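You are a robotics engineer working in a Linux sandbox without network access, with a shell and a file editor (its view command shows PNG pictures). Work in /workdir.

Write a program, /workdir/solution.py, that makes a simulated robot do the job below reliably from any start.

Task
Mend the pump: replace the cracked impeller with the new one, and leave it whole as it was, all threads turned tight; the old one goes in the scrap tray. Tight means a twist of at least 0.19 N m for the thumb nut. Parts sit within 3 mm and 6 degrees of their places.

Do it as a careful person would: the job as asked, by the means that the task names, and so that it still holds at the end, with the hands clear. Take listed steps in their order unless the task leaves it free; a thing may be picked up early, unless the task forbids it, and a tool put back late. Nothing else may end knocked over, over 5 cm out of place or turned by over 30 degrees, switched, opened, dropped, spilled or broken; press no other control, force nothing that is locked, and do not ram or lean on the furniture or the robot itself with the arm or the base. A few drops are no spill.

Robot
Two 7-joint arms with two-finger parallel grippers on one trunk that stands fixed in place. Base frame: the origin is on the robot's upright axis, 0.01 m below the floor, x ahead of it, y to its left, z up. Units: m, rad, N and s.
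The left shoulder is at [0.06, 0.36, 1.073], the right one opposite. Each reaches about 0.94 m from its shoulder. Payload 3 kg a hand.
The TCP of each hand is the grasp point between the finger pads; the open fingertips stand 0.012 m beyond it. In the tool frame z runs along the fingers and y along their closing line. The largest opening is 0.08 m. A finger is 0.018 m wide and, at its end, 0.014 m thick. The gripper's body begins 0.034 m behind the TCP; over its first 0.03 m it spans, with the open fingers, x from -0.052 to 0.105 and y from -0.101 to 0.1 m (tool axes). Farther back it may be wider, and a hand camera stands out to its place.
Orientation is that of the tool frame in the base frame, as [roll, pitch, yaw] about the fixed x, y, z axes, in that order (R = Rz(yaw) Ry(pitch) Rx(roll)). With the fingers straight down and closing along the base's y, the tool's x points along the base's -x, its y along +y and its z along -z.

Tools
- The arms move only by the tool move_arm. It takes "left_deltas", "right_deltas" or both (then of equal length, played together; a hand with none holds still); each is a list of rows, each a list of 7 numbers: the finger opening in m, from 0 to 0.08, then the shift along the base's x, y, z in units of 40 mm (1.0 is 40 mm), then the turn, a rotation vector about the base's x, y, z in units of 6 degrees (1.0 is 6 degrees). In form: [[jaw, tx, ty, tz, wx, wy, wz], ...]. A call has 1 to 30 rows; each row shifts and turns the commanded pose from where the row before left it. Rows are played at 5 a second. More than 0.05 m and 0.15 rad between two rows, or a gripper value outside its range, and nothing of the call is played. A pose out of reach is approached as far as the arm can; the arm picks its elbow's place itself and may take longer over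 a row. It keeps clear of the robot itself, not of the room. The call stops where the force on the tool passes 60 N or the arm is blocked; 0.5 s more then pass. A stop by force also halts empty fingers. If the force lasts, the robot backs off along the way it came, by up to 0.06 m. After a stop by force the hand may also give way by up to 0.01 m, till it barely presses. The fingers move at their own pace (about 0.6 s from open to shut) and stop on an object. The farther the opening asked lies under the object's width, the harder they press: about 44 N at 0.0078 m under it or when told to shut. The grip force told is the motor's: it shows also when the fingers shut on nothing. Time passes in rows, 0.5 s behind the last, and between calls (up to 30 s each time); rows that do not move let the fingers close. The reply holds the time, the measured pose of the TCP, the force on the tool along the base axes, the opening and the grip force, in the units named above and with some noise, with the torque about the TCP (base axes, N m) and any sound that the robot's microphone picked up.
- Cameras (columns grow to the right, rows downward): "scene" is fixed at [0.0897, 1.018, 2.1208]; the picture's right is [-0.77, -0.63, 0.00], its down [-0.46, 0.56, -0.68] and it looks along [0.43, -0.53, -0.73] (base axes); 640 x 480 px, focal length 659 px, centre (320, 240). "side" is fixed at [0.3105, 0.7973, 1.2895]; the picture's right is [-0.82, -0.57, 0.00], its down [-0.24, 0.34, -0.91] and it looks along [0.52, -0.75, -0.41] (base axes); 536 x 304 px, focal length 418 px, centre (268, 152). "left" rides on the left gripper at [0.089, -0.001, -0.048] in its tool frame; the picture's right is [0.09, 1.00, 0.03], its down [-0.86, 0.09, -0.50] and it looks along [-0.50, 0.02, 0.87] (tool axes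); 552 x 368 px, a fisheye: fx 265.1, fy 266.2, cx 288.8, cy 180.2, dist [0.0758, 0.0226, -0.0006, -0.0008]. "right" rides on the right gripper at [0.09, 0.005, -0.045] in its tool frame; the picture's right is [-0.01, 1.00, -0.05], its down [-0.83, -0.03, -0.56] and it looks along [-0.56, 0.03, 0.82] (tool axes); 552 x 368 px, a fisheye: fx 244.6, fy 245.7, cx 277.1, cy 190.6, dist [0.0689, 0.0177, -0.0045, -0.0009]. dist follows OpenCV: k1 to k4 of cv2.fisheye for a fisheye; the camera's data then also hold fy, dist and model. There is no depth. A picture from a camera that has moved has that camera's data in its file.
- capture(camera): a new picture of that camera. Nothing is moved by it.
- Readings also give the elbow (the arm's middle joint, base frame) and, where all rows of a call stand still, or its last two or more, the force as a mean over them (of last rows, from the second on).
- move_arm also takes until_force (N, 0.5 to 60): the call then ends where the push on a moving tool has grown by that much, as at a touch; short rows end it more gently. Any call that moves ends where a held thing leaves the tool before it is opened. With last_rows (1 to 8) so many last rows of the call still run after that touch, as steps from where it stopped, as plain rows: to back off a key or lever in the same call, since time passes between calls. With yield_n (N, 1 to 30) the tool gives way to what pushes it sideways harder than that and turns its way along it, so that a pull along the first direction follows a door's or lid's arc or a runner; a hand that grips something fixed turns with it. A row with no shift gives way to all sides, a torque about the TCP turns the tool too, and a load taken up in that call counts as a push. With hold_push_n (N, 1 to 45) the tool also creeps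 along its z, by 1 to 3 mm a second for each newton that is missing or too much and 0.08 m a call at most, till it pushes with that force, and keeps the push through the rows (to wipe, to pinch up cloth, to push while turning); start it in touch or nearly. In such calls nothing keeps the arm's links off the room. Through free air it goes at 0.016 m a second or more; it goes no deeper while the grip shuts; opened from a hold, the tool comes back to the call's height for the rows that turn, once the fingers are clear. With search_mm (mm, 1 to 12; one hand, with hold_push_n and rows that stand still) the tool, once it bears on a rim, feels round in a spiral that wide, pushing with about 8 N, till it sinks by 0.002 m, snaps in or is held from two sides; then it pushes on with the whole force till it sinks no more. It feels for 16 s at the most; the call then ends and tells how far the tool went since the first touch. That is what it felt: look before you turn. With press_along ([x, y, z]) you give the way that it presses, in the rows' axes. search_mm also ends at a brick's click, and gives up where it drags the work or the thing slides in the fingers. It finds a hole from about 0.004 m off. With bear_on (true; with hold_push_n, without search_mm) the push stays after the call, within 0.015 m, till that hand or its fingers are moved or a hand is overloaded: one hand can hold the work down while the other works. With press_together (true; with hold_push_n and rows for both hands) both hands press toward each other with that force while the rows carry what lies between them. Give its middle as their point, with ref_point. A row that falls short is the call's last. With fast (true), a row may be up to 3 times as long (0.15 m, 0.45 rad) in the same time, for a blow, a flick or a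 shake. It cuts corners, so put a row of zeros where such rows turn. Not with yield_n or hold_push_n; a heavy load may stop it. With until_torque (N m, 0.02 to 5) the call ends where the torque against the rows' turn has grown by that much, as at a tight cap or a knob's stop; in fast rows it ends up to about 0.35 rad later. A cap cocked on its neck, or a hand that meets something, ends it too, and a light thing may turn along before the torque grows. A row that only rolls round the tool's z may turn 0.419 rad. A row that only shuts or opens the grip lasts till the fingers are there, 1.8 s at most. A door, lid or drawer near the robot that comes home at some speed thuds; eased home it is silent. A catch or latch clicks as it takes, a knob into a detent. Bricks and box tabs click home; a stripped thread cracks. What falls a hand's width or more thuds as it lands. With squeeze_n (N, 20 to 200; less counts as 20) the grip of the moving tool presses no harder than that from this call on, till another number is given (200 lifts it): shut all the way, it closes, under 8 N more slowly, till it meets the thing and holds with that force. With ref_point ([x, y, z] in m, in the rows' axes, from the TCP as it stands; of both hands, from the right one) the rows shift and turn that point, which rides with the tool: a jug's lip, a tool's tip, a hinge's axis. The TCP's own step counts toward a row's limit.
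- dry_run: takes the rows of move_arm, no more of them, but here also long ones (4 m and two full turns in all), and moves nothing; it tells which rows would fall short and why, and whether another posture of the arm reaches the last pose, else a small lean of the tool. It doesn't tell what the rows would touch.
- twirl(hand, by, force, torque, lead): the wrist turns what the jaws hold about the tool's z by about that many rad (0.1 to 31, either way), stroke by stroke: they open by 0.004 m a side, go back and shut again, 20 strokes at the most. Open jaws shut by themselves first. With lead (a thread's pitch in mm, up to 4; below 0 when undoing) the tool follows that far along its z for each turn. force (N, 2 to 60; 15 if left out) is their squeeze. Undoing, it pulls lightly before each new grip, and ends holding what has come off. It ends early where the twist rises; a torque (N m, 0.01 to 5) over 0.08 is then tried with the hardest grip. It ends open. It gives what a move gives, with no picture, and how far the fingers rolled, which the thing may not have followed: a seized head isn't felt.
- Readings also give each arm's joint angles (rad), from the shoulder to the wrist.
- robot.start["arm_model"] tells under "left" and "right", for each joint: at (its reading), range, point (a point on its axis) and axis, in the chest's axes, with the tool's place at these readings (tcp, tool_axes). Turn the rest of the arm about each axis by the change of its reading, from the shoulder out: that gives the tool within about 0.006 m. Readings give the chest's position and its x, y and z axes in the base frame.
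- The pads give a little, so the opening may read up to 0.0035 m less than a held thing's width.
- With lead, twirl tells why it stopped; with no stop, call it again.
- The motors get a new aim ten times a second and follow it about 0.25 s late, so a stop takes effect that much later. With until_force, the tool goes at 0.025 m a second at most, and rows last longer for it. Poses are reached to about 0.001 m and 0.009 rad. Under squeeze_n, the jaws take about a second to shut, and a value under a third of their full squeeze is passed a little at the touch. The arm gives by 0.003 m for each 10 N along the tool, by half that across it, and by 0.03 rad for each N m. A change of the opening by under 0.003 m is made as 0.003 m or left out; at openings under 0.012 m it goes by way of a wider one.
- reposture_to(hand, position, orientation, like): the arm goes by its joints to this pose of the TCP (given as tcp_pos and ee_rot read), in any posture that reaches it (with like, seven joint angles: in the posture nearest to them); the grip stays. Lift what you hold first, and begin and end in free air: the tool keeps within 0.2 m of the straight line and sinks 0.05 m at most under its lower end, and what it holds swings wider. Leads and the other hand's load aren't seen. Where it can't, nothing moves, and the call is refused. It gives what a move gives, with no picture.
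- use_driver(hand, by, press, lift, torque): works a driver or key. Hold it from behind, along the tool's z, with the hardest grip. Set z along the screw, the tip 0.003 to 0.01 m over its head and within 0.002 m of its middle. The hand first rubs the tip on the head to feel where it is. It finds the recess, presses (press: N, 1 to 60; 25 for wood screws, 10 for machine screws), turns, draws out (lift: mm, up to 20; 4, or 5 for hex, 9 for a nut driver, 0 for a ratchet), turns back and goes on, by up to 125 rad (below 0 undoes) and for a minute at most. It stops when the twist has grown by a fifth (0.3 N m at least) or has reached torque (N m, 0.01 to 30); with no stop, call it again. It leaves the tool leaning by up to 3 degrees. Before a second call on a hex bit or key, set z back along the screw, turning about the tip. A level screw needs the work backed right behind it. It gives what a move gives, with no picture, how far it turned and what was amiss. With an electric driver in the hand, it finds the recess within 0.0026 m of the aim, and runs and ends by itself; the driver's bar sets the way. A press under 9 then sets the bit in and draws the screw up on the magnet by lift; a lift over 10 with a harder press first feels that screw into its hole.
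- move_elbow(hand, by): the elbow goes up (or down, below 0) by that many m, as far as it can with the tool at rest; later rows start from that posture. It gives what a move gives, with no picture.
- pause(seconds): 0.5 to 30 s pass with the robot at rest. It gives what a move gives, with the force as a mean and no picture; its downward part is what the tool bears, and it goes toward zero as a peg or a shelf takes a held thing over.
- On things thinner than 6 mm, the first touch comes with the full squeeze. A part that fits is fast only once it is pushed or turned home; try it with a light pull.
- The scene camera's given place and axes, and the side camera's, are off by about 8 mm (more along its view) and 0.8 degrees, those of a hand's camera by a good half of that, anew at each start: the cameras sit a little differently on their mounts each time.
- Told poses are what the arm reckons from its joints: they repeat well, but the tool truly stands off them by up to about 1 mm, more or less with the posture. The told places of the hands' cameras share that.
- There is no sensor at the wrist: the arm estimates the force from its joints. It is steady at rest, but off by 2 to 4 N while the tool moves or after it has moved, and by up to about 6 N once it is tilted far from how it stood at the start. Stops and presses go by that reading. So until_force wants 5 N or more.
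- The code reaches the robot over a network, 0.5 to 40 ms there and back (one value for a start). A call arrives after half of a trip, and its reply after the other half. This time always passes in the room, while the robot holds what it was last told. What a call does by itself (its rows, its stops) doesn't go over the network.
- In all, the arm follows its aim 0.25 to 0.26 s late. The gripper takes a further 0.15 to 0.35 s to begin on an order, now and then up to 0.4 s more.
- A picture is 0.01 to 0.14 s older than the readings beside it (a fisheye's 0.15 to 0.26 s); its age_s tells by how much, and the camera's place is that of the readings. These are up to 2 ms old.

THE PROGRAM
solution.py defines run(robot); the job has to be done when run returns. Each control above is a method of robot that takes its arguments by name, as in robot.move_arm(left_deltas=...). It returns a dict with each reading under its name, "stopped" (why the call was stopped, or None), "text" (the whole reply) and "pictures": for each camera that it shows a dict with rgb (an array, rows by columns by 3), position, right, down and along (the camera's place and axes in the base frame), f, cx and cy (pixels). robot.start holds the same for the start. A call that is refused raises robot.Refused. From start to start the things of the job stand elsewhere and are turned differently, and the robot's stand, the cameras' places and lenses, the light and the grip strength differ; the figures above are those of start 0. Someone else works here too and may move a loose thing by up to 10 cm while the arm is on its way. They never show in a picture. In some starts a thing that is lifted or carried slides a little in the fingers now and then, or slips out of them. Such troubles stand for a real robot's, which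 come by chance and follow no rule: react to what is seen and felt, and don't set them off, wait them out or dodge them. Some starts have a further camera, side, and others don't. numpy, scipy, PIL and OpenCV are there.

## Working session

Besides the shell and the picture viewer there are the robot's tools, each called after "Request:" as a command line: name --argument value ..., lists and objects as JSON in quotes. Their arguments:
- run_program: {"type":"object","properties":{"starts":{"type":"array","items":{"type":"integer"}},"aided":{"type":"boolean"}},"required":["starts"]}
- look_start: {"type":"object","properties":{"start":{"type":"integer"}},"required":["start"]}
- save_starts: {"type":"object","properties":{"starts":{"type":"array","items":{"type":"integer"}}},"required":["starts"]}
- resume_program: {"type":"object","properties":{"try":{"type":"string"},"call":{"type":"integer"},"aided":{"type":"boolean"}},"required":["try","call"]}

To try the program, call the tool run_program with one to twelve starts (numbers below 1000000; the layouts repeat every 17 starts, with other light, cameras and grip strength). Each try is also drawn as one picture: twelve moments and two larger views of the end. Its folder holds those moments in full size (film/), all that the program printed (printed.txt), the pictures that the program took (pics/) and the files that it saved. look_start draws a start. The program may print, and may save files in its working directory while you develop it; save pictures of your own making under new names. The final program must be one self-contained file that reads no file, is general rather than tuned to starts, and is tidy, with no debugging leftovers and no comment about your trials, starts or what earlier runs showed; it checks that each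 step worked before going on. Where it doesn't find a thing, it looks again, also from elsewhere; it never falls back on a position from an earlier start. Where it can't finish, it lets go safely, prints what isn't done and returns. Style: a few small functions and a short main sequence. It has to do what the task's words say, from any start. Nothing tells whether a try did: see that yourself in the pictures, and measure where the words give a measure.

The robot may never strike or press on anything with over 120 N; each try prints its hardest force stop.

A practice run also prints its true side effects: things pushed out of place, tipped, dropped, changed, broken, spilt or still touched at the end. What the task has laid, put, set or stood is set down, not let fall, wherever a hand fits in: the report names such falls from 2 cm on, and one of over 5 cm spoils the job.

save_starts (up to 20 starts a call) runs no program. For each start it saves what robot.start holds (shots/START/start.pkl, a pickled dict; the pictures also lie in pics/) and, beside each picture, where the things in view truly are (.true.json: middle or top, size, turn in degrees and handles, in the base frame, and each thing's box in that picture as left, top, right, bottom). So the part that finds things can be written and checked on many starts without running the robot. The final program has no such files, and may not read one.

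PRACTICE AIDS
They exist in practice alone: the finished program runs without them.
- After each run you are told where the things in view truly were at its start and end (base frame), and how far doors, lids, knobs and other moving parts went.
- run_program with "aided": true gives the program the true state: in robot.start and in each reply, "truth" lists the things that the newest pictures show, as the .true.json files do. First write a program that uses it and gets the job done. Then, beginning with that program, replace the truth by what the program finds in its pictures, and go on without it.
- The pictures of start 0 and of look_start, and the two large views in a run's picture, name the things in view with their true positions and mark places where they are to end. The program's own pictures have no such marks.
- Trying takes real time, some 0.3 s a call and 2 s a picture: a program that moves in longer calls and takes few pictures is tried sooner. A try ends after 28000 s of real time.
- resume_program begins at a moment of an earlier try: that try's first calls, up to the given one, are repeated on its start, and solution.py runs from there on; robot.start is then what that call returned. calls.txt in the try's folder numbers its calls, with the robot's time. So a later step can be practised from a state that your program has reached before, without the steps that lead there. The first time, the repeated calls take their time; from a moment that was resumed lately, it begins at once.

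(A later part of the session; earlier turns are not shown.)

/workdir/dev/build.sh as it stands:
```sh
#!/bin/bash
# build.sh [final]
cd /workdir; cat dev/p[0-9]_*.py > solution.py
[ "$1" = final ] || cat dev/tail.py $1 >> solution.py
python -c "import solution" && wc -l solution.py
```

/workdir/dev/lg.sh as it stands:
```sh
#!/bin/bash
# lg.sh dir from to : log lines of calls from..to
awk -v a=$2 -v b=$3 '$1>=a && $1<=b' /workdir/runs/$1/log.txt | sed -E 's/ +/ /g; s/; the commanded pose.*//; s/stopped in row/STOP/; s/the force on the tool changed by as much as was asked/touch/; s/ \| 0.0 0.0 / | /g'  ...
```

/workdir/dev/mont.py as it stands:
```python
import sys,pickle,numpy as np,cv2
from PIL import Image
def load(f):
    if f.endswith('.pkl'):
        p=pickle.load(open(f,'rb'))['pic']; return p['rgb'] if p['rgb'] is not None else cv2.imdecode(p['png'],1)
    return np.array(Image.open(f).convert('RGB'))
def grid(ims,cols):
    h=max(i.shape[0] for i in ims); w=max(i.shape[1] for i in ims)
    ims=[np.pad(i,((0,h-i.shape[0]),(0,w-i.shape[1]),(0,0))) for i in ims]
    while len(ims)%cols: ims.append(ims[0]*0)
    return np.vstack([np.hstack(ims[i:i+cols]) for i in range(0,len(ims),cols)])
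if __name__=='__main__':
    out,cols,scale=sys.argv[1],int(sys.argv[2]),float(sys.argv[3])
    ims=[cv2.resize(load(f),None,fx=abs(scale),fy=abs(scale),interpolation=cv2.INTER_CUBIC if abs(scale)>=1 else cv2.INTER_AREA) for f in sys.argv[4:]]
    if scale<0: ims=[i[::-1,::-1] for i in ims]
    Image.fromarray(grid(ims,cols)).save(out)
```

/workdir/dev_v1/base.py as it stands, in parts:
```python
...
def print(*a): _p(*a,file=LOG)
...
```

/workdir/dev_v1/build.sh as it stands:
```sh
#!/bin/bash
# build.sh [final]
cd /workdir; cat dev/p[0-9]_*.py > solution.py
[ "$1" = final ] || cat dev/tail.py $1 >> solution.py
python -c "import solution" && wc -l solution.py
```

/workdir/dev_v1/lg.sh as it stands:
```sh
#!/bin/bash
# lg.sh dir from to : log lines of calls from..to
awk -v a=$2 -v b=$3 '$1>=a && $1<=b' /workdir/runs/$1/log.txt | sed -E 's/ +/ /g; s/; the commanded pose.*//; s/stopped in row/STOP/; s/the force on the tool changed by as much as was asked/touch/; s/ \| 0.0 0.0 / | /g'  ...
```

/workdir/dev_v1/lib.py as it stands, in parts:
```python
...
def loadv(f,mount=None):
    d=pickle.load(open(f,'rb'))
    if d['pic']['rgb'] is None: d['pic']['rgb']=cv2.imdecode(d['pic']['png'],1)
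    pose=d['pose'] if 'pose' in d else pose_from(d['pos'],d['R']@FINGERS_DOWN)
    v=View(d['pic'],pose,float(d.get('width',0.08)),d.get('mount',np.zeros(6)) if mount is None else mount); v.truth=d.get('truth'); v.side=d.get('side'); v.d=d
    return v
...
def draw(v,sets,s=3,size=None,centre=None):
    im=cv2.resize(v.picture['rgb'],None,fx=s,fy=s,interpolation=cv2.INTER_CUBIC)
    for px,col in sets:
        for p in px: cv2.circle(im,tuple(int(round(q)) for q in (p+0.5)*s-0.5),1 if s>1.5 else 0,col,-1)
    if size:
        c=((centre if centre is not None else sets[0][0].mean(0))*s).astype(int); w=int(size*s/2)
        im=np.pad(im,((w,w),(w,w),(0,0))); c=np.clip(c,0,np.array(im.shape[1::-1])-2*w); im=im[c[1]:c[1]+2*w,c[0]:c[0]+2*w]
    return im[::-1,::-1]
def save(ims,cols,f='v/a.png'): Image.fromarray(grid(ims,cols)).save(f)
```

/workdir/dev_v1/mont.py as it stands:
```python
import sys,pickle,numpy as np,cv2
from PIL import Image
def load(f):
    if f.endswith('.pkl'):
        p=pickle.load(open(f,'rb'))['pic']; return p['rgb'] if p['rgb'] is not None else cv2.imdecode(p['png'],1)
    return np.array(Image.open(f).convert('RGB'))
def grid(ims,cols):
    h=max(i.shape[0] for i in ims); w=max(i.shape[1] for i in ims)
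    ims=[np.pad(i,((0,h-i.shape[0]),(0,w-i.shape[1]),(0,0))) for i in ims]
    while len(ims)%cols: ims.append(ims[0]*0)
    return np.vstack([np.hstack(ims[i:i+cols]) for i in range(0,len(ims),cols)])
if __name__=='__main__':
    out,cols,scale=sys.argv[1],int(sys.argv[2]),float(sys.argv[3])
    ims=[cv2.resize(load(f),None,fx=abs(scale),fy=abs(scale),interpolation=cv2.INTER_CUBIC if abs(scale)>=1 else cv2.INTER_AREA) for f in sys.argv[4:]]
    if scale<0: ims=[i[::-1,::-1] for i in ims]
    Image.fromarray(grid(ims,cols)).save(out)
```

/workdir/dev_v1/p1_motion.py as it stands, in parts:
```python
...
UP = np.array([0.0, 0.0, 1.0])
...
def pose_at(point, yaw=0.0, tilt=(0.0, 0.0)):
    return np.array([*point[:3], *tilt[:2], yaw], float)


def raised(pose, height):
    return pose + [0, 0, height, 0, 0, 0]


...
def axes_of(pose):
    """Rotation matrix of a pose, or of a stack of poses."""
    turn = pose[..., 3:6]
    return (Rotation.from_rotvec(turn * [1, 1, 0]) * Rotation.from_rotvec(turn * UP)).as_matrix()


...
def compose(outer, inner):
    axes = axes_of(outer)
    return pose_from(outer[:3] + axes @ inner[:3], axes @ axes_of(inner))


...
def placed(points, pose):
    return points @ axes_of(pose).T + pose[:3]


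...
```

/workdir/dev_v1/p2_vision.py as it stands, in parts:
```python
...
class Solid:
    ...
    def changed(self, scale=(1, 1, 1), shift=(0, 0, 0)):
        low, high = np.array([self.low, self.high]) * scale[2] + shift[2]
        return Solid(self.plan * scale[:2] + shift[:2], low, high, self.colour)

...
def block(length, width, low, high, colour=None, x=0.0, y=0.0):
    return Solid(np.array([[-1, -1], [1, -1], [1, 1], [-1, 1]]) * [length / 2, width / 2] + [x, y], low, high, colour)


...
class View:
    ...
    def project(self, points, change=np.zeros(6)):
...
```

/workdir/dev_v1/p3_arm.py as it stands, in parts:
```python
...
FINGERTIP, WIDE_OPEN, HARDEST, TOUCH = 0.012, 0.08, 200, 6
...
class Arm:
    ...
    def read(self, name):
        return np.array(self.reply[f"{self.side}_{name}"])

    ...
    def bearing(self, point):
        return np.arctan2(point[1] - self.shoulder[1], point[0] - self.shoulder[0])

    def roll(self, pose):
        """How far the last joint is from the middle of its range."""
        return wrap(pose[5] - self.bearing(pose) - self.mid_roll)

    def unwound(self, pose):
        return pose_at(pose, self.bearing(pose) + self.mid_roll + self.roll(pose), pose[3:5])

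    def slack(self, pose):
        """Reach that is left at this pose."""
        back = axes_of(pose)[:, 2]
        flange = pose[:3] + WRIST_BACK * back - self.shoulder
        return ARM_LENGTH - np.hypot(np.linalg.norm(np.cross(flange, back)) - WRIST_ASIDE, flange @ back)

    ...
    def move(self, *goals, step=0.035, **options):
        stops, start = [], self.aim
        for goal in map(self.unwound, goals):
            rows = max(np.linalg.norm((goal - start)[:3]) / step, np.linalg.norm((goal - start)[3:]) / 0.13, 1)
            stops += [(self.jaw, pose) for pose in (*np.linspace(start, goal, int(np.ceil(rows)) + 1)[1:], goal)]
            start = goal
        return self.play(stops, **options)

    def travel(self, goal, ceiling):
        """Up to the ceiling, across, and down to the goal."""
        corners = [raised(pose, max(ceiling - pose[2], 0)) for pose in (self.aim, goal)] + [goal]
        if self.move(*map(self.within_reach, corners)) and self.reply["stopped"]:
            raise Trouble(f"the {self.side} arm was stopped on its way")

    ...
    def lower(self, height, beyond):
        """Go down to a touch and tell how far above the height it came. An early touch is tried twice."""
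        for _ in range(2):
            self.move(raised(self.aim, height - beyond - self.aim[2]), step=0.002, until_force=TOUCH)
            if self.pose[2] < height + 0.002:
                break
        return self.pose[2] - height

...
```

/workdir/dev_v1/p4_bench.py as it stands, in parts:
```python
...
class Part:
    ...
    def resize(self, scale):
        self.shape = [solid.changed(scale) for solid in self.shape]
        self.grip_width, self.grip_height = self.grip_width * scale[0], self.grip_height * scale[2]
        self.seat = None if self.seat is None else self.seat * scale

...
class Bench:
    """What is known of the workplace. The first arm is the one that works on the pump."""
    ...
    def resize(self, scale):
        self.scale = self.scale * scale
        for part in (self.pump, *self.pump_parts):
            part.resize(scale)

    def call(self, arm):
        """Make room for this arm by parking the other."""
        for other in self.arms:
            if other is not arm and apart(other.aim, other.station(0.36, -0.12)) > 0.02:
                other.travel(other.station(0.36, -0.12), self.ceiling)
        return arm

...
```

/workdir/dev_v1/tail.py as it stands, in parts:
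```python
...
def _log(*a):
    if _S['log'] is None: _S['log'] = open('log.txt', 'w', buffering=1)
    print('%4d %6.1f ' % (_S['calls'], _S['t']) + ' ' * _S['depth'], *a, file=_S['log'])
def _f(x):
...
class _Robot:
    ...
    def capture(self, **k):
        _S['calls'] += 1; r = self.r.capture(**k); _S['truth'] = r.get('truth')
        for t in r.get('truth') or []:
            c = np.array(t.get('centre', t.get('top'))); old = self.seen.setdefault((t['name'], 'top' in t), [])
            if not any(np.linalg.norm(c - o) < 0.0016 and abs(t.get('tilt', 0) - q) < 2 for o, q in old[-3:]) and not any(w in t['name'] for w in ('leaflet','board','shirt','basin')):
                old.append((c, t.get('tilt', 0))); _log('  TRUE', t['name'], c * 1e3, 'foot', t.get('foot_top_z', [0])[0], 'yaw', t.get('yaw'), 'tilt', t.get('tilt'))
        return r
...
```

```bash
cd /workdir && echo 13; dev/lg.sh 013_start13 104 118 175 | grep -v "TRUE \(pump\|crack\|scrap\|new\)"; echo 11; dev/lg.sh 013_start11 58 68 175 | grep -v "TRUE \(pump\|crack\|scrap\|new\)";  echo 6; dev/lg.sh 013_start6 108 130 175 | grep -v "TRUE \(pump\|crack\|scrap\|new\)"
```

```text
13
 104 294.6 . l 3 [792.4 125.4 845.0] F [-5.6 1.2 0.4] Tz 0.13 w 25.9 40.0 
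 105 295.7 . l 3 [792.6 125.5 844.0] F [-6.7 2.2 4.1] Tz 0.22 w 25.9 39.6 
 105 295.7 comes_free left -> False
 106 305.9 . l 30 squeeze=200 [792.9 125.5 844.6] F [-9.3 2.1 3.1] Tz 0.06 w 25.6 39.4 
 107 307.0 . l 3 [792.9 125.4 845.9] F [-7.3 0.5 0.1] Tz 0.15 w 25.6 40.0 
 108 308.1 . l 3 [792.6 125.5 844.8] F [-8.2 0.9 3.2] Tz 0.08 w 25.6 39.8 
 108 308.1 comes_free left -> False
 109 318.1 . l 30 squeeze=200 [792.9 125.3 845.9] F [-9.4 2.6 2.4] Tz -0.06 w 25.9 40.1 
 110 319.2 . l 3 [793.0 125.3 847.7] F [-7.9 1.4 -0.3] Tz 0.05 w 25.9 39.9 
 111 320.7 . l 5 until_f=8 [795.0 125.3 855.9] F [-1.3 -0.3 0.7] Tz 0.01 w 25.9 39.5 
 111 320.7 comes_free left -> True
 112 321.9 . l 3 [794.6 125.3 866.1] F [-0.5 -0.4 -0.5] Tz 0.09 w 25.9 40.1 
 112 321.9 check_hold left
 113 321.9 TRUE thumb nut [795. 124. 855.] foot 0.847 yaw -148.0 tilt 0
 113 321.9 fit (v19) [793.6 127.1 849.5 | 0.1 0.2 -99.7] d [-1.0 1.4 -0.6] L 0.67
 113 321.9 free_places nut (left) -> ([775.6 327.9 734.6 | -99.3] [655.6 177.9 724.6 | -99.3] [645.6 137.9 724.6 | -99.3] [665.6 217.9 724.6 | -99.3])
 114 322.9 . l 2 [794.8 125.1 860.5] F [-1.3 -0.8 0. ] Tz 0.18 w 25.9 40.1 
 115 325.5 . l 8 [783.2 257.2 862.4] F [ 4.4 -12.2 2.3] Tz -0.37 w 79.6 0.0 
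 116 327.0 . l 5 [783.1 257.3 862.4] F [ 4.1 -12. 2.4] Tz -0.35 w 79.6 0.1 
 117 329.9 . l 12 [782.6 264.1 988.7] F [-1.4 -1.7 0.5] Tz 0.07 w 79.9 0.1 
 118 329.9 TRUE drain pump [801. 298. 785.] foot 0.735 yaw -75.0 tilt 0
 118 329.9 TRUE thumb nut [793. 264. 830.] foot 0.821 yaw -173.0 tilt 0
11
 58 158.6 . l 3 [737.1 327.2 837.4] F [-2.1 -0.2 -1. ] Tz -0.02 w 23.2 44.0 
 58 158.6 comes_free left -> False
 59 168.1 . l 30 squeeze=200 [736.6 326.9 838.3] F [ 1.6 -0.5 0.6] Tz -0.04 w 23.8 44.4 
 60 169.2 . l 3 [736.7 326.9 841.3] F [ 0.5 -2.2 -1.6] Tz -0.11 w 23.8 44.0 
 61 170.7 . l 5 until_f=8 [736.7 326.9 848.5] F [-0.4 -1.2 -2.2] Tz -0.01 w 23.8 44.5 
 61 170.7 comes_free left -> True
 62 171.9 . l 3 [736.7 327.2 858.3] F [-0.4 -2.3 -2.2] Tz 0.14 w 23.8 44.2 
 62 171.9 check_hold left
 63 171.9 TRUE thumb nut [737. 327. 849.] foot 0.841 yaw 4.0 tilt 0
 63 171.9 fit (v14) [736.2 327.2 841.9 | -0.0 -0.3 -98.0] d [-0.6 0.2 0.0] L 0.82
 63 171.9 free_places nut (left) -> ([723.3 132.4 730.6 | -83.8] [773.3 392.4 730.6 | -83.8] [753.3 152.4 730.6 | -83.8] [583.3 272.4 720.6 | -83.8])
 64 172.9 . l 2 [736.7 326.9 854.1] F [-0.1 -1.6 1.3] Tz 0.17 w 23.8 44.3 
 65 175.5 . l 8 [727.3 189.7 852.8] F [-1.3 13.9 -0.1] Tz -0.63 w 78.8 0.1 heard: thud
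 66 177.0 . l 5 [727.2 189.7 852.7] F [-1.3 13.7 -0.6] Tz -0.63 w 78.8 0.0 
 67 179.5 . l 10 [727.1 183.0 981.2] F [ 0.1 -0.4 -0.5] Tz 0.11 w 79.8 0.0 
 68 179.5 TRUE drain pump [689. 157. 780.] foot 0.731 yaw -50.0 tilt 0
 68 179.5 TRUE thumb nut [769. 71. 739.] foot 0.731 yaw 80.0 tilt 0
 68 179.5 TRUE thumb nut [717. 114. 824.] foot 0.816 yaw -50.0 tilt 0
6
 108 285.4 . l 3 [748.6 173.5 859.2] F [-10.4 3. 3.3] Tz -0.05 w 25.2 66.2 
 108 285.4 comes_free left -> False
 109 295.9 . l 30 squeeze=200 [748.5 173.3 860.2] F [-11. -0.1 2.7] Tz 0.06 w 25.7 66.5 
 110 297.0 . l 3 [748.6 173.2 861.3] F [-8.2 0.1 -1.5] Tz 0.03 w 25.7 65.8 
 111 298.1 . l 3 [748.9 173.3 860.1] F [-10.4 1.2 2.6] Tz 0.05 w 25.7 66.0 
 111 298.1 comes_free left -> False
 112 308.4 . l 30 squeeze=200 [748.5 172.5 860.5] F [-10.1 0.8 1.7] Tz 0.19 w 25.5 65.9 
 113 309.5 . l 3 [749.4 172.1 862.3] F [-8.6 -0.2 -1.1] Tz 0.14 w 25.5 65.8 
 114 310.6 . l 3 [749.5 172.0 860.7] F [-7.7 0.5 1.7] Tz 0.18 w 25.5 66.2 
 114 310.6 comes_free left -> False
 115 320.5 . l 30 squeeze=200 [748.7 172.6 861.7] F [-10.9 2.4 3.1] Tz -0.03 w 25.2 66.0 
 116 321.6 . l 3 [749.1 172.3 862.8] F [-8.1 1. -0.7] Tz 0.06 w 25.2 65.9 
 117 322.7 . l 3 [749.2 172.2 861.6] F [-9.1 2. 2.9] Tz 0.04 w 25.2 66.1 
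 117 322.7 comes_free left -> False
 118 333.1 . l 30 squeeze=200 [748.5 172.6 862.5] F [-11.4 2.8 3.8] Tz 0.0 w 25.2 66.5 
 119 334.1 . l 3 [748.7 172.5 863.8] F [-7.6 0.4 -0.7] Tz 0.0 w 25.2 66.4 
 120 335.3 . l 3 [749.0 172.2 862.5] F [-9.5 1.5 2.7] Tz 0.04 w 25.2 66.1 
 120 335.3 comes_free left -> False
 121 345.2 . l 30 squeeze=200 [747.8 173.0 863.8] F [-11.4 1.8 4.2] Tz -0.18 w 25.5 65.7 
 122 346.3 . l 3 [748.0 172.8 864.2] F [-7.8 1.1 -0.8] Tz -0.16 w 25.5 65.8 
 123 347.4 . l 3 [748.2 172.7 863.8] F [-10.6 1.9 3.6] Tz -0.19 w 25.5 66.3 
 123 347.4 comes_free left -> False
 124 357.7 . l 30 squeeze=200 [747.8 172.1 864.6] F [-13.3 1.6 5.3] Tz -0.16 w 25.0 65.9 
 125 358.8 . l 3 [748.3 171.8 864.9] F [-6.6 -0.9 -0.8] Tz -0.11 w 25.0 66.1 
 126 359.9 . l 3 [748.3 171.9 864.9] F [-8.6 -0.2 3.7] Tz -0.1 w 25.0 66.1 
 126 359.9 comes_free left -> False
 127 369.9 . l 30 squeeze=200 [748.2 172.4 865.1] F [-11.5 2.6 4.6] Tz -0.04 w 25.0 65.9 
 128 371.0 . l 3 [748.8 172.3 866.4] F [-6.9 0.3 -0.2] Tz -0.04 w 25.0 65.6 
 129 372.1 . l 3 [748.4 172.2 865.2] F [-8.1 0.2 3.2] Tz -0.06 w 25.0 66.5 
 129 372.1 comes_free left -> False
 130 383.2 . l 30 squeeze=200 [752.7 176.9 865.7] F [0.7 1.3 1.1] Tz -0.38 w 0.0 50.6 STOP 30 (left hand): the held thing left the tool
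 130 383.2 !! TROUBLE the fingers lost the nut
 130 383.2 Traceback (most recent call last):
 130 383.2 END cpu 13
```

```bash
cd /workdir && dev/lg.sh 013_start6 75 107 175 | grep -v "TRUE \(pump\|crack\|scrap\|new\)\|comes_free\| l 3 "; for s in 0 1 4 5 6 7 9 11 12 13 14 15; do echo -n "$s: "; grep -E " 30 squeeze" runs/013_start$s/log.txt | python -c "
import sys,re,numpy as np
print(*['%.0f'%np.hypot(*[float(x) for x in re.search(r'F \[(.*?)\]',l).group(1).split()][:2]) for l in sys.stdin])"; done; ls runs/013_start6/film; sed -n 100,102p runs/013_start6/calls.txt | cut -c1-300
```

```text
 75 184.5 . l 20 [755.0 162.4 913.0] F [0.7 3.6 2.2] Tz 0.16 w 79.8 0.1 
 76 184.5 fit (v18) [773.3 222.7 831.7 | -113.3] d [0.4 0.4 0.0] L 0.90
 76 184.5 recognised pump [772.9 222.3 831.7 | -114.0] (v18) -> True
 76 184.5 fit (v18) [751.7 172.6 837.6 | -113.3] d [-0.0 0.1 -0.0] L 0.90
 77 186.9 . l 6 [752.2 172.8 883.1] F [-1. 1.9 1.5] Tz 0.07 w 34.6 0.1 
 77 186.9 close_on left nut [751.7 172.6 853.8 | -66.3]
 78 187.8 . l 2 [752.2 172.4 883.3] F [-1.3 1.7 0.9] Tz 0.08 w 34.6 0.0 
 79 188.7 . l 2 [752.2 172.4 883.3] F [-1.3 1.7 0.9] Tz 0.05 w 34.6 0.1 
 80 189.6 . l 2 [751.5 172.5 883.8] F [-0.9 1.8 2.3] Tz 0.06 w 34.6 0.1 
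 81 193.5 . l 17 until_f=6 [752.0 172.3 853.1] F [0. 0.4 2.2] Tz 0.08 w 34.6 0.2 
 81 193.5 lower left 0.8538 0 -> -0.0007089
 82 194.4 . l 2 [752.0 172.3 853.3] F [0.2 0.5 1.5] Tz 0.08 w 34.6 0.0 
 83 195.3 . l 2 [751.9 172.3 854.3] F [0. 1.2 0.9] Tz 0.05 w 34.6 0.0 
 84 196.2 . l 2 [751.7 172.2 853.3] F [0.8 1.3 0.9] Tz 0.02 w 34.6 0.0 
 85 197.2 . l 2 [751.8 172.2 853.4] F [0.9 1.3 0.8] Tz 0.02 w 34.6 0.0 
 86 198.1 . l 2 [751.3 173.0 854.4] F [ 1.6 1.7 -0.1] Tz -0.04 w 34.6 0.1 
 87 199.2 . l 1 squeeze=200 [751.1 172.9 854.4] F [-0.1 1. -0.1] Tz -0.05 w 25.2 66.2 
 87 199.2 unscrew left nut
 88 208.5 . l 30 squeeze=200 [749.7 173.6 854.7] F [-8. 3. 2.4] Tz -0.01 w 25.5 66.1 
 91 220.8 . l 30 squeeze=200 [749.7 173.7 855.7] F [-6.2 4. 3.7] Tz 0.04 w 25.5 66.2 
 94 232.8 . l 30 squeeze=200 [749.6 174.1 856.6] F [-7.7 4.3 2.8] Tz 0.03 w 25.2 65.6 
 97 245.7 . l 30 squeeze=200 [749.5 173.5 856.7] F [-6.1 -0.2 1.9] Tz 0.01 w 25.7 66.0 
 100 258.2 . l 30 squeeze=200 [750.0 172.6 857.9] F [-8.8 0.4 4.4] Tz -0.17 w 25.2 65.6 
 103 270.6 . l 30 squeeze=200 [749.5 172.8 858.4] F [-7.8 0. 1.6] Tz 0.06 w 25.7 65.9 
 106 283.2 . l 30 squeeze=200 [748.3 173.8 859.1] F [-11.3 2. 1.8] Tz 0.02 w 25.2 66.1 
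0: 0 0 2 2 2 1 0 1 1 1 1 1 3 3 2 3 2 1
1: 5 4 2 2 2 2 4 2 2 1 4 3 6 5 3 3 3 1
4: 1 2 4 2 2 1 2 5 2 2 2 1 0 2 1 4 1 1
5: 1 1 2 1 1 3 5 0 4 1 1 5 5 8 11 5
6: 5 2 2 3 2 2 3 9 7 9 6 9 8 11 11 10 11 12 12 13 12 1
7: 1 1 2 3 0 1 2 4 3 1 2 4 2 2 2 3
9: 8 3 1 1 2 2 1 2 5 1 6 2 5 1
11: 5 3 2 1 2 2 1 2 2 3 3 2 1 4 1 1
12: 2 2 1 4 2 4 3 1 2 2 1 2 3 4 3 1 3 1
13: 1 0 2 1 2 4 2 6 11 10 10 10 10 11 9 10 10
14: 5 3 5 7 2 2 2 1 4 6 1 4 5 2 8 1
15: 3 1 2 2 2 3 4 0 4 0 1 5 4 6
00_0s.png
01_23s.png
02_45s.png
03_62s.png
04_86s.png
05_123s.png
06_150s.png
07_185s.png
08_221s.png
09_259s.png
10_320s.png
11_383s.png
100 258.2 s move_arm
101 259.3 s move_arm
102 260.4 s move_arm
```

View /workdir/runs/013_start6/film.png

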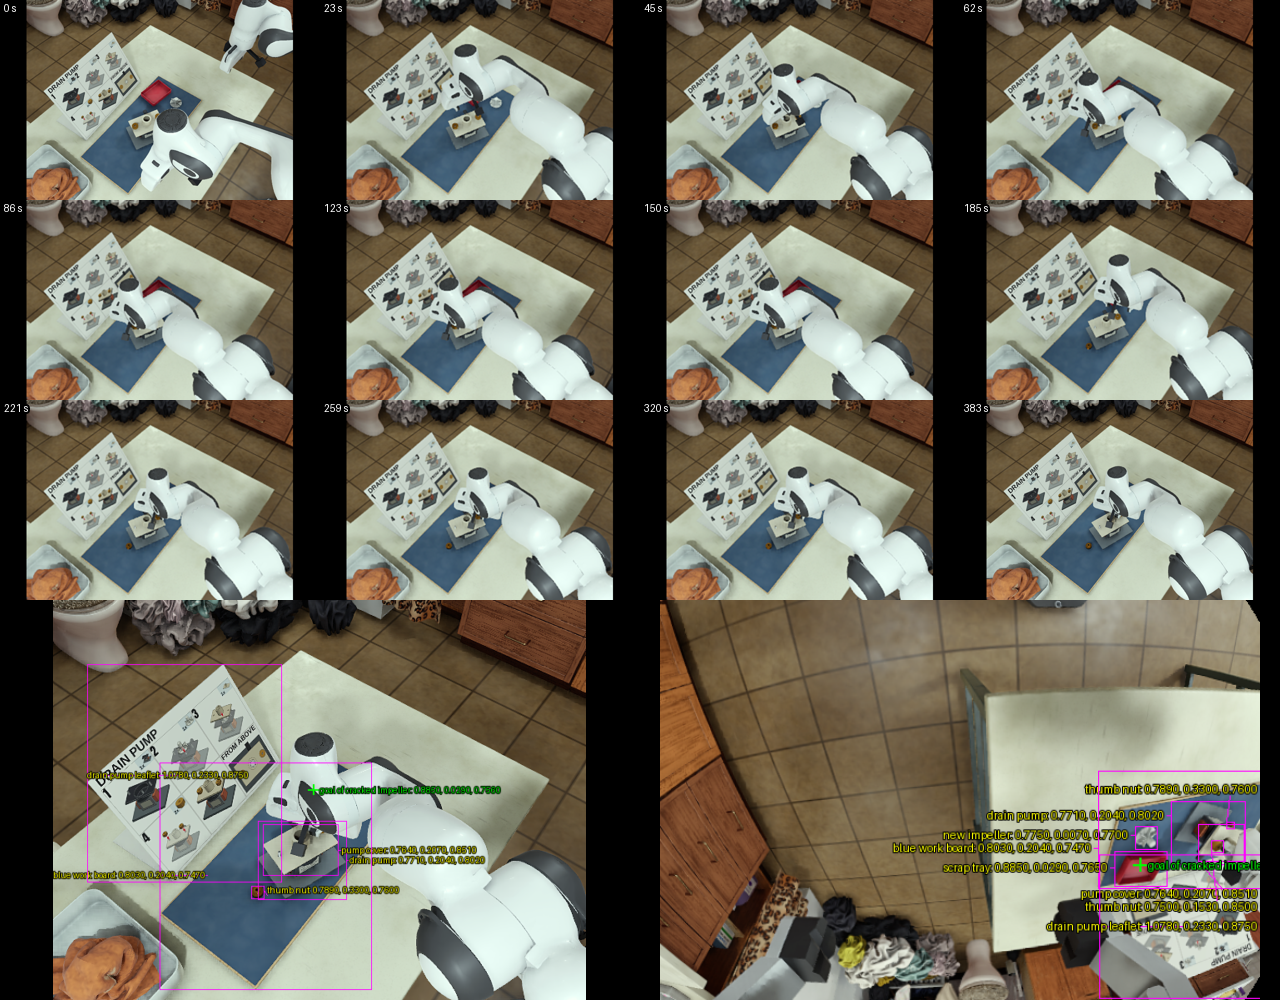

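```bash
cd /workdir
cat > dev/t4.py <<'EOF'
from lib import *
ims=[]
for s,n,name,c in [(0,16,'thumb nut',[.741,.368,.769]),(1,21,'thumb nut',[.64,.163,.806]),(7,22,'thumb nut',[.709,.29,.766]),(7,23,'thumb nut',[.709,.29,.766]),(1,31,'cracked impeller',[.638,.415,.815]),(1,32,'cracked impeller',[.638,.415,.815]),(4,36,'cracked impeller',[.839,.25,.795]),(4,37,'cracked impeller',[.839,.25,.795]),(14,36,'cracked impeller',[.784,.244,.899]),(14,37,'cracked impeller',[.784,.244,.899]),(1,26,'pump cover',[.573,.222,.817]),(0,26,'pump cover',[.723,.329,.791])]:
    v=loadv(f'/workdir/runs/013_start{s}/v{n:03d}.pkl')
    size={'thumb nut':60,'pump cover':240}.get(name,120)
    ims.append(draw(v,[],s=300/size,size=size,centre=v.project(np.array(c))))
save(ims,4)
EOF
python dev/t4.py
```

```text
(no output)
```

View /workdir/v/a.png

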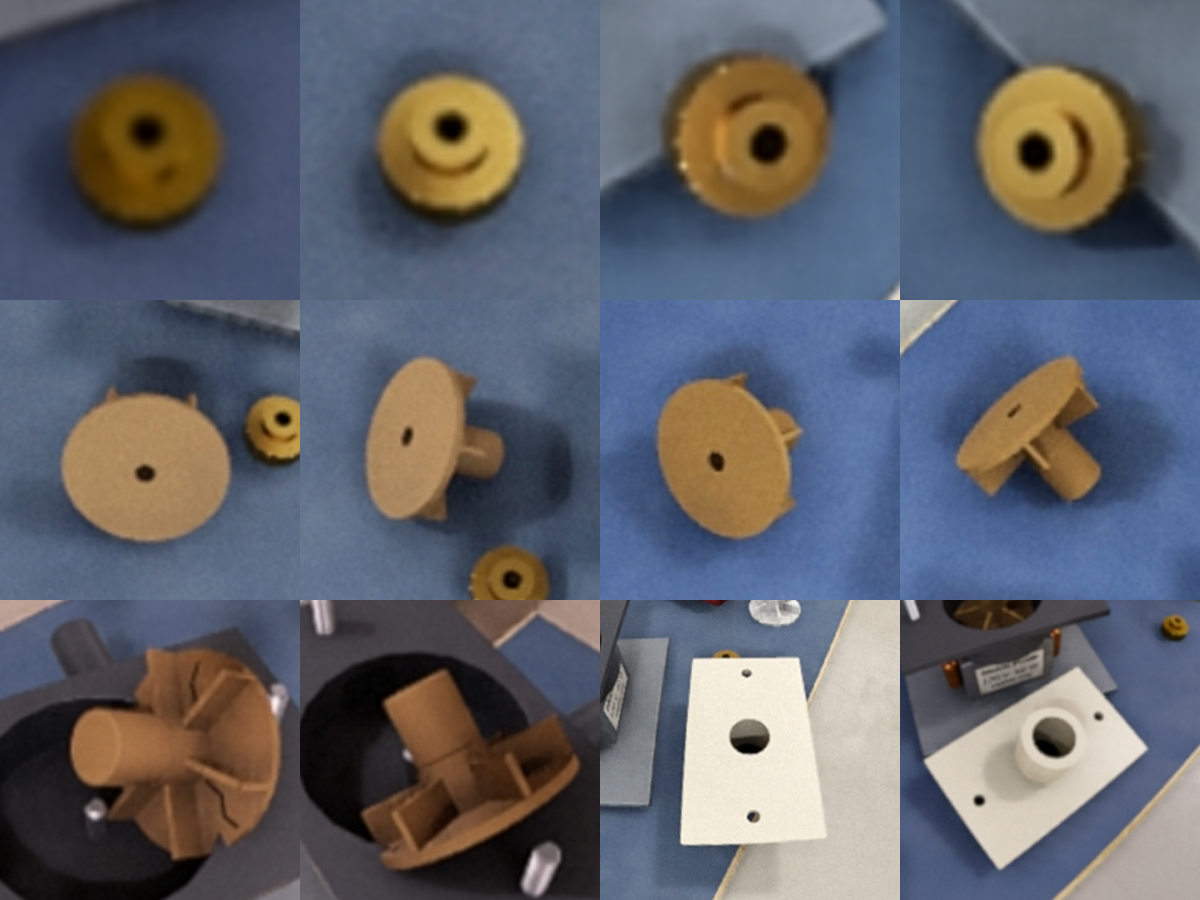

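```bash
cd /workdir && cat > dev/expB.py <<'EOF'

def _rows(a, *goals):
    rows = []
    for b in goals:
        n = int(np.linalg.norm((b - a)[3:]) / 0.7) + 1
        for p in np.linspace(a, b, n + 1)[1:]:
            turn = Rotation.from_matrix(axes_of(p) @ axes_of(a).T).as_rotvec()
            rows.append([float(v) for v in (0.04, *(p - a)[:3] / 0.04, *turn / np.radians(6))]); a = p
    return rows

def _run(robot):
    bench = Bench(robot); arm = bench.call(bench.arms[0])
    _log(robot.start['arm_model']['left']['range'])
    arm.jaw = 0.04
    xy = [0.53, 0.2]
    arm.move(pose_at([*xy, 0.80]))
    z0 = arm.lower(0.75, 0.03) + 0.75 - FINGERTIP
    _log('table', z0)
    for yaw, lean in ((-1.57, 55), (-1.57, 65), (-1.57, 75), (-1.57, -25), (-1.57, -35), (-1.57, -45), (-1.57, -60), (1.57, 60), (1.57, 70)):
        pose = compose(pose_at([*xy, z0], yaw), pose_at(0 * UP, 0, [0, np.radians(lean)]))
        arm.travel(raised(pose, 0.055 if lean > 0 else 0.085), z0 + 0.13)
        arm.lower(z0, 0)
        _log('LEAN', yaw, lean, 'h %.1f' % (1e3 * (arm.pose[2] - z0)), _f(arm.pose), arm.read('joint angles'))
        if lean in (75, -45, 70): cv2.imwrite('lean%d.png' % lean, robot.capture(camera='scene')['pictures']['scene']['rgb'][..., ::-1])
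    home = pose_at([0.55, 0.2, z0 + 0.16])
    arm.travel(home, home[2])
    out = []
    for x, y in ((0.5, 0.3), (0.62, 0.15), (0.75, 0.1)):
        for yaw in np.radians(np.arange(-180, 180, 45)):
            for lean in (-30, 60):
                pose = arm.unwound(compose(pose_at([x, y, z0 + 0.03], yaw + arm.bearing([x, y])), pose_at(0 * UP, 0, [0, np.radians(lean)])))
                r = robot.r.dry_run(left_deltas=_rows(arm.aim, raised(pose, 0.13), pose))
                _log('DRY', x, y, round(np.degrees(yaw)), lean, 'slack %.3f roll %.2f' % (arm.slack(pose), arm.roll(pose)), r['stopped'], r['text'][:330].replace('\n', ' / '))
    _log(list(r))
EOF
dev/build.sh dev/expB.py
```

```text
1207 solution.py
```

Request:
run_program --starts '[0]' --aided true

```text
start 0: the program ran to its end; ended at 109 s after 86 calls; force stops 0; side effects: none; picture: runs/014_start0/film.png
truly, at the start (base frame, m): drain pump middle [0.82, 0.305, 0.81], turned -104.0 degrees; new impeller middle [0.767, 0.035, 0.779], turned -75.0 degrees; pump cover middle [0.815, 0.306, 0.859], turned -104.0 degrees; thumb nut middle [0.828, 0.357, 0.854], turned -104.0 degrees; thumb nut middle [0.802, 0.256, 0.854], turned -104.0 degrees; scrap tray top [0.869, -0.025, 0.765], turned 166.0 degrees
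truly, at the end (base frame, m): drain pump middle [0.82, 0.305, 0.81], turned -104.0 degrees; new impeller middle [0.767, 0.035, 0.779], turned -75.0 degrees; pump cover middle [0.815, 0.306, 0.859], turned -104.0 degrees; thumb nut middle [0.828, 0.357, 0.854], turned -104.0 degrees; thumb nut middle [0.802, 0.256, 0.854], turned -104.0 degrees; scrap tray top [0.869, -0.025, 0.765], turned 166.0 degrees; blue work board middle [0.8, 0.18, 0.756], turned -85.0 degrees; scrap tray middle [0.869, -0.025, 0.773], turned 166.0 degrees
```

```bash
cd /workdir && grep -E "LEAN|DRY|table|\[\[|\['" runs/014_start0/log.txt | sed -E 's/ +/ /g' | cut -c10-300
```

```text
-2.86234, 2.86234], [-1.72788, 1.72788], [-2.86234, 2.86234], [0.10472, 3.03687], [-2.86234, 2.86234], [-0.57596, 3.12414], [-3.64774, 2.07694]]
able 0.7514
EAN -1.57 55 h 16.2 [529.7 200.0 767.6 | 54.7 0.0 -89.8] [ 0.431 0.726 0.154 1.943 -0.888 1.316 -0.365]
LEAN -1.57 65 h 27.9 [530.2 199.8 779.3 | 64.9 0.1 -90.1] [ 0.501 0.791 0.133 1.852 -0.906 1.508 -0.363]
LEAN -1.57 75 h 38.6 [529.5 200.1 790.0 | 75.2 0.1 -89.9] [ 0.571 0.866 0.101 1.765 -0.925 1.686 -0.365]
LEAN -1.57 -25 h 14.8 [531.3 200.2 766.2 | -25.0 0.1 -90.1] [-0.239 0.548 0.511 2.368 0.716 0.26 -2.066]
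LEAN -1.57 -35 h 14.8 [529.2 199.3 766.2 | -35.0 -0.5 -89.5] [-0.339 0.579 0.569 2.339 1.002 0.361 -2.381]
LEAN -1.57 -45 h 31.9 [529.9 199.8 783.3 | -44.5 0.1 -90.2] [-0.401 0.56 0.565 2.323 1.115 0.545 -2.525]
LEAN -1.57 -60 h 59.5 [530.2 200.4 810.9 | -59.8 -0.2 -89.7] [-0.503 0.565 0.559 2.307 1.215 0.82 -2.658]
LEAN 1.57 60 h 21.5 [529.8 200.7 772.9 | -59.2 -0.3 90.0] [-0.354 0.635 0.41 2.257 1.281 0.84 0.398]
 LEAN 1.57 70 h 33.5 [530.2 200.0 784.9 | -70.1 0.1 89.6] [-0.401 0.682 0.389 2.222 1.293 1.037 0.34 ]
 DRY 0.5 0.3 -180 -30 slack 0.243 roll -2.36 None every row is in reach
 DRY 0.5 0.3 -180 60 slack 0.391 roll -2.36 None left hand would fall short: row 6 (row 6: joint 5 at its end (1 is at the shoulder); short by 0.123 m and 0.0 rad; no clear posture reaches the last pose from here; it does with the tool turned by [0.122, -0.017, 0.227] rad about the base axe
 DRY 0.5 0.3 -135 -30 slack 0.270 roll -1.57 None every row is in reach
 DRY 0.5 0.3 -135 60 slack 0.399 roll -1.57 None every row is in reach
 DRY 0.5 0.3 -90 -30 slack 0.337 roll -0.79 None every row is in reach
 DRY 0.5 0.3 -90 60 slack 0.292 roll -0.79 None every row is in reach
 DRY 0.5 0.3 -45 -30 slack 0.397 roll 0.00 None every row is in reach
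 DRY 0.5 0.3 -45 60 slack 0.177 roll 0.00 None every row is in reach
 DRY 0.5 0.3 0 -30 slack 0.412 roll 0.79 None every row is in reach
 DRY 0.5 0.3 0 60 slack 0.129 roll 0.79 None every row is in reach
 DRY 0.5 0.3 45 -30 slack 0.397 roll 1.57 None every row is in reach
 DRY 0.5 0.3 45 60 slack 0.177 roll 1.57 None every row is in reach
 DRY 0.5 0.3 90 -30 slack 0.337 roll 2.36 None every row is in reach
 DRY 0.5 0.3 90 60 slack 0.292 roll 2.36 None every row is in reach
 DRY 0.5 0.3 135 -30 slack 0.270 roll -3.14 None every row is in reach
 DRY 0.5 0.3 135 60 slack 0.399 roll -3.14 None every row is in reach
 DRY 0.62 0.15 -180 -30 slack 0.090 roll -2.36 None every row is in reach
 DRY 0.62 0.15 -180 60 slack 0.260 roll -2.36 None left hand would fall short: row 7 (row 7: joint 5 at its end (1 is at the shoulder); short by 0.069 m and 0.0 rad; no clear posture reaches the last pose from here; it does with the tool turned by [0.122, -0.052, 0.227] rad about the base a
 DRY 0.62 0.15 -135 -30 slack 0.119 roll -1.57 None every row is in reach
 DRY 0.62 0.15 -135 60 slack 0.265 roll -1.57 None every row is in reach
 DRY 0.62 0.15 -90 -30 slack 0.189 roll -0.79 None every row is in reach
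 DRY 0.62 0.15 -90 60 slack 0.154 roll -0.79 None every row is in reach
 DRY 0.62 0.15 -45 -30 slack 0.253 roll 0.00 None every row is in reach
 DRY 0.62 0.15 -45 60 slack 0.030 roll 0.00 None every row is in reach
 DRY 0.62 0.15 0 -30 slack 0.272 roll 0.79 None every row is in reach
 DRY 0.62 0.15 0 60 slack -0.023 roll 0.79 None left hand would fall short: row 2, 3 (row 2: the arm is stretched; short by 0.005 m and 0.052 rad; no clear posture reaches the last pose from here; it does with the tool turned by [0.052, -0.419, -0.314] rad about the base axes)
 DRY 0.62 0.15 45 -30 slack 0.253 roll 1.57 None every row is in reach
 DRY 0.62 0.15 45 60 slack 0.030 roll 1.57 None every row is in reach
 DRY 0.62 0.15 90 -30 slack 0.189 roll 2.36 None every row is in reach
 DRY 0.62 0.15 90 60 slack 0.154 roll 2.36 None every row is in reach
 DRY 0.62 0.15 135 -30 slack 0.119 roll -3.14 None every row is in reach
 DRY 0.62 0.15 135 60 slack 0.265 roll -3.14 None every row is in reach
 DRY 0.75 0.1 -180 -30 slack -0.049 roll -2.36 None left hand would fall short: row 6, 7 (row 6: the arm is stretched; short by 0.032 m and 0.471 rad; no clear posture reaches the last pose from here; it does with the tool turned by [-0.192, -0.489, 0.0] rad about the base axes)
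 DRY 0.75 0.1 -180 60 slack 0.141 roll -2.36 None every row is in reach
 DRY 0.75 0.1 -135 -30 slack -0.018 roll -1.57 None left hand would fall short: row 4, 5 (row 4: the arm is stretched; short by 0.01 m and 0.122 rad; no clear posture reaches the last pose from here; it does with the tool turned by [0.209, -0.471, 0.0] rad about the base axes)
 DRY 0.75 0.1 -135 60 slack 0.136 roll -1.57 None every row is in reach
 DRY 0.75 0.1 -90 -30 slack 0.054 roll -0.79 None every row is in reach
 DRY 0.75 0.1 -90 60 slack 0.025 roll -0.79 None every row is in reach
 DRY 0.75 0.1 -45 -30 slack 0.119 roll 0.00 None every row is in reach
 DRY 0.75 0.1 -45 60 slack -0.104 roll 0.00 None left hand would fall short: row 3, 4 (row 3: the arm is stretched; short by 0.058 m and 0.401 rad; no clear posture reaches the last pose from here)
 DRY 0.75 0.1 0 -30 slack 0.140 roll 0.79 None every row is in reach
 DRY 0.75 0.1 0 60 slack -0.161 roll 0.79 None left hand would fall short: row 2, 3 (row 2: the arm is stretched; short by 0.081 m and 0.401 rad; no clear posture reaches the last pose from here)
 DRY 0.75 0.1 45 -30 slack 0.119 roll 1.57 None every row is in reach
 DRY 0.75 0.1 45 60 slack -0.104 roll 1.57 None left hand would fall short: row 2, 3 (row 2: the arm is stretched; short by 0.06 m and 0.297 rad; no clear posture reaches the last pose from here)
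 DRY 0.75 0.1 90 -30 slack 0.054 roll 2.36 None every row is in reach
 DRY 0.75 0.1 90 60 slack 0.025 roll 2.36 None every row is in reach
 DRY 0.75 0.1 135 -30 slack -0.018 roll -3.14 None left hand would fall short: row 7, 8 (row 7: the arm is stretched; short by 0.012 m and 0.209 rad; no clear posture reaches the last pose from here; it does with the tool turned by [-0.209, -0.454, -0.192] rad about the base axes)
 DRY 0.75 0.1 135 60 slack 0.136 roll -3.14 None left hand would fall short: row 8 (row 8: joint 2, 7 at its end (1 is at the shoulder); short by 0.109 m and 0.017 rad; another posture of the arm reaches the last pose)
 ['stopped', 'text', 'left hand would fall short', 'truth', 'pictures']
```

```bash
cd /workdir; python -c "
import cv2,numpy as np
ims=[cv2.resize(cv2.imread('runs/014_start0/lean%d.png'%l)[170:420,290:540],None,fx=2,fy=2,interpolation=cv2.INTER_CUBIC) for l in (75,-45,70)]
cv2.imwrite('v/a.png',np.hstack(ims))"
```

```text
(no output)
```

View /workdir/v/a.png

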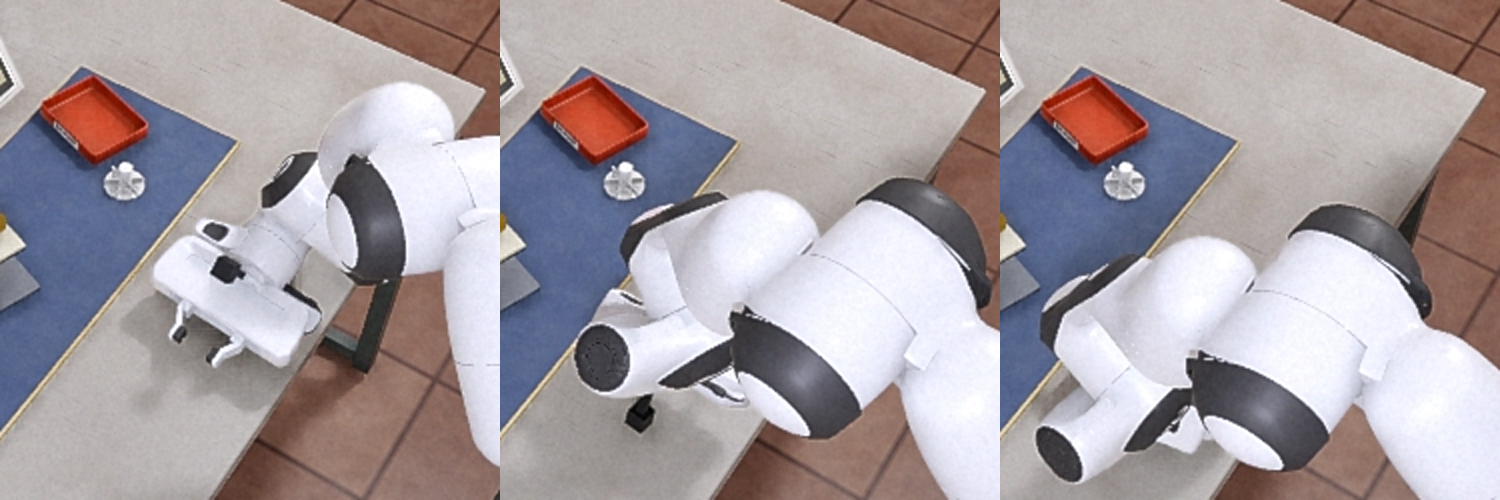

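```bash
cd /workdir && cat > dev/t5.py <<'EOF'
from lib import *
BULK=[block(.157,.119,-.079,-.073),block(.084,.06,-.073,-.005),block(.02,.04,-.024,-.004,x=0,y=.05)]
ims=[]
for s,n in [(0,27),(1,26),(1,32),(4,36),(12,38),(7,27)]:
    v=loadv(f'/workdir/runs/013_start{s}/v{n:03d}.pkl'); st=v.d['state']; pose=st['parts'][0][1]
    sets=[]
    for b,c in zip(BULK,[(255,0,0),(0,255,0),(255,255,0)]):
        k=b.changed(st['scale']).corners; pts=np.vstack([np.linspace(p,q,30) for p in k for q in k if np.sum(abs(p-q)>1e-6)==1])
        sets.append((v.project(placed(pts,pose)),c))
    ims.append(draw(v,sets,s=2,size=240))
save(ims,3)
EOF
python dev/t5.py
```

```text
(no output)
```

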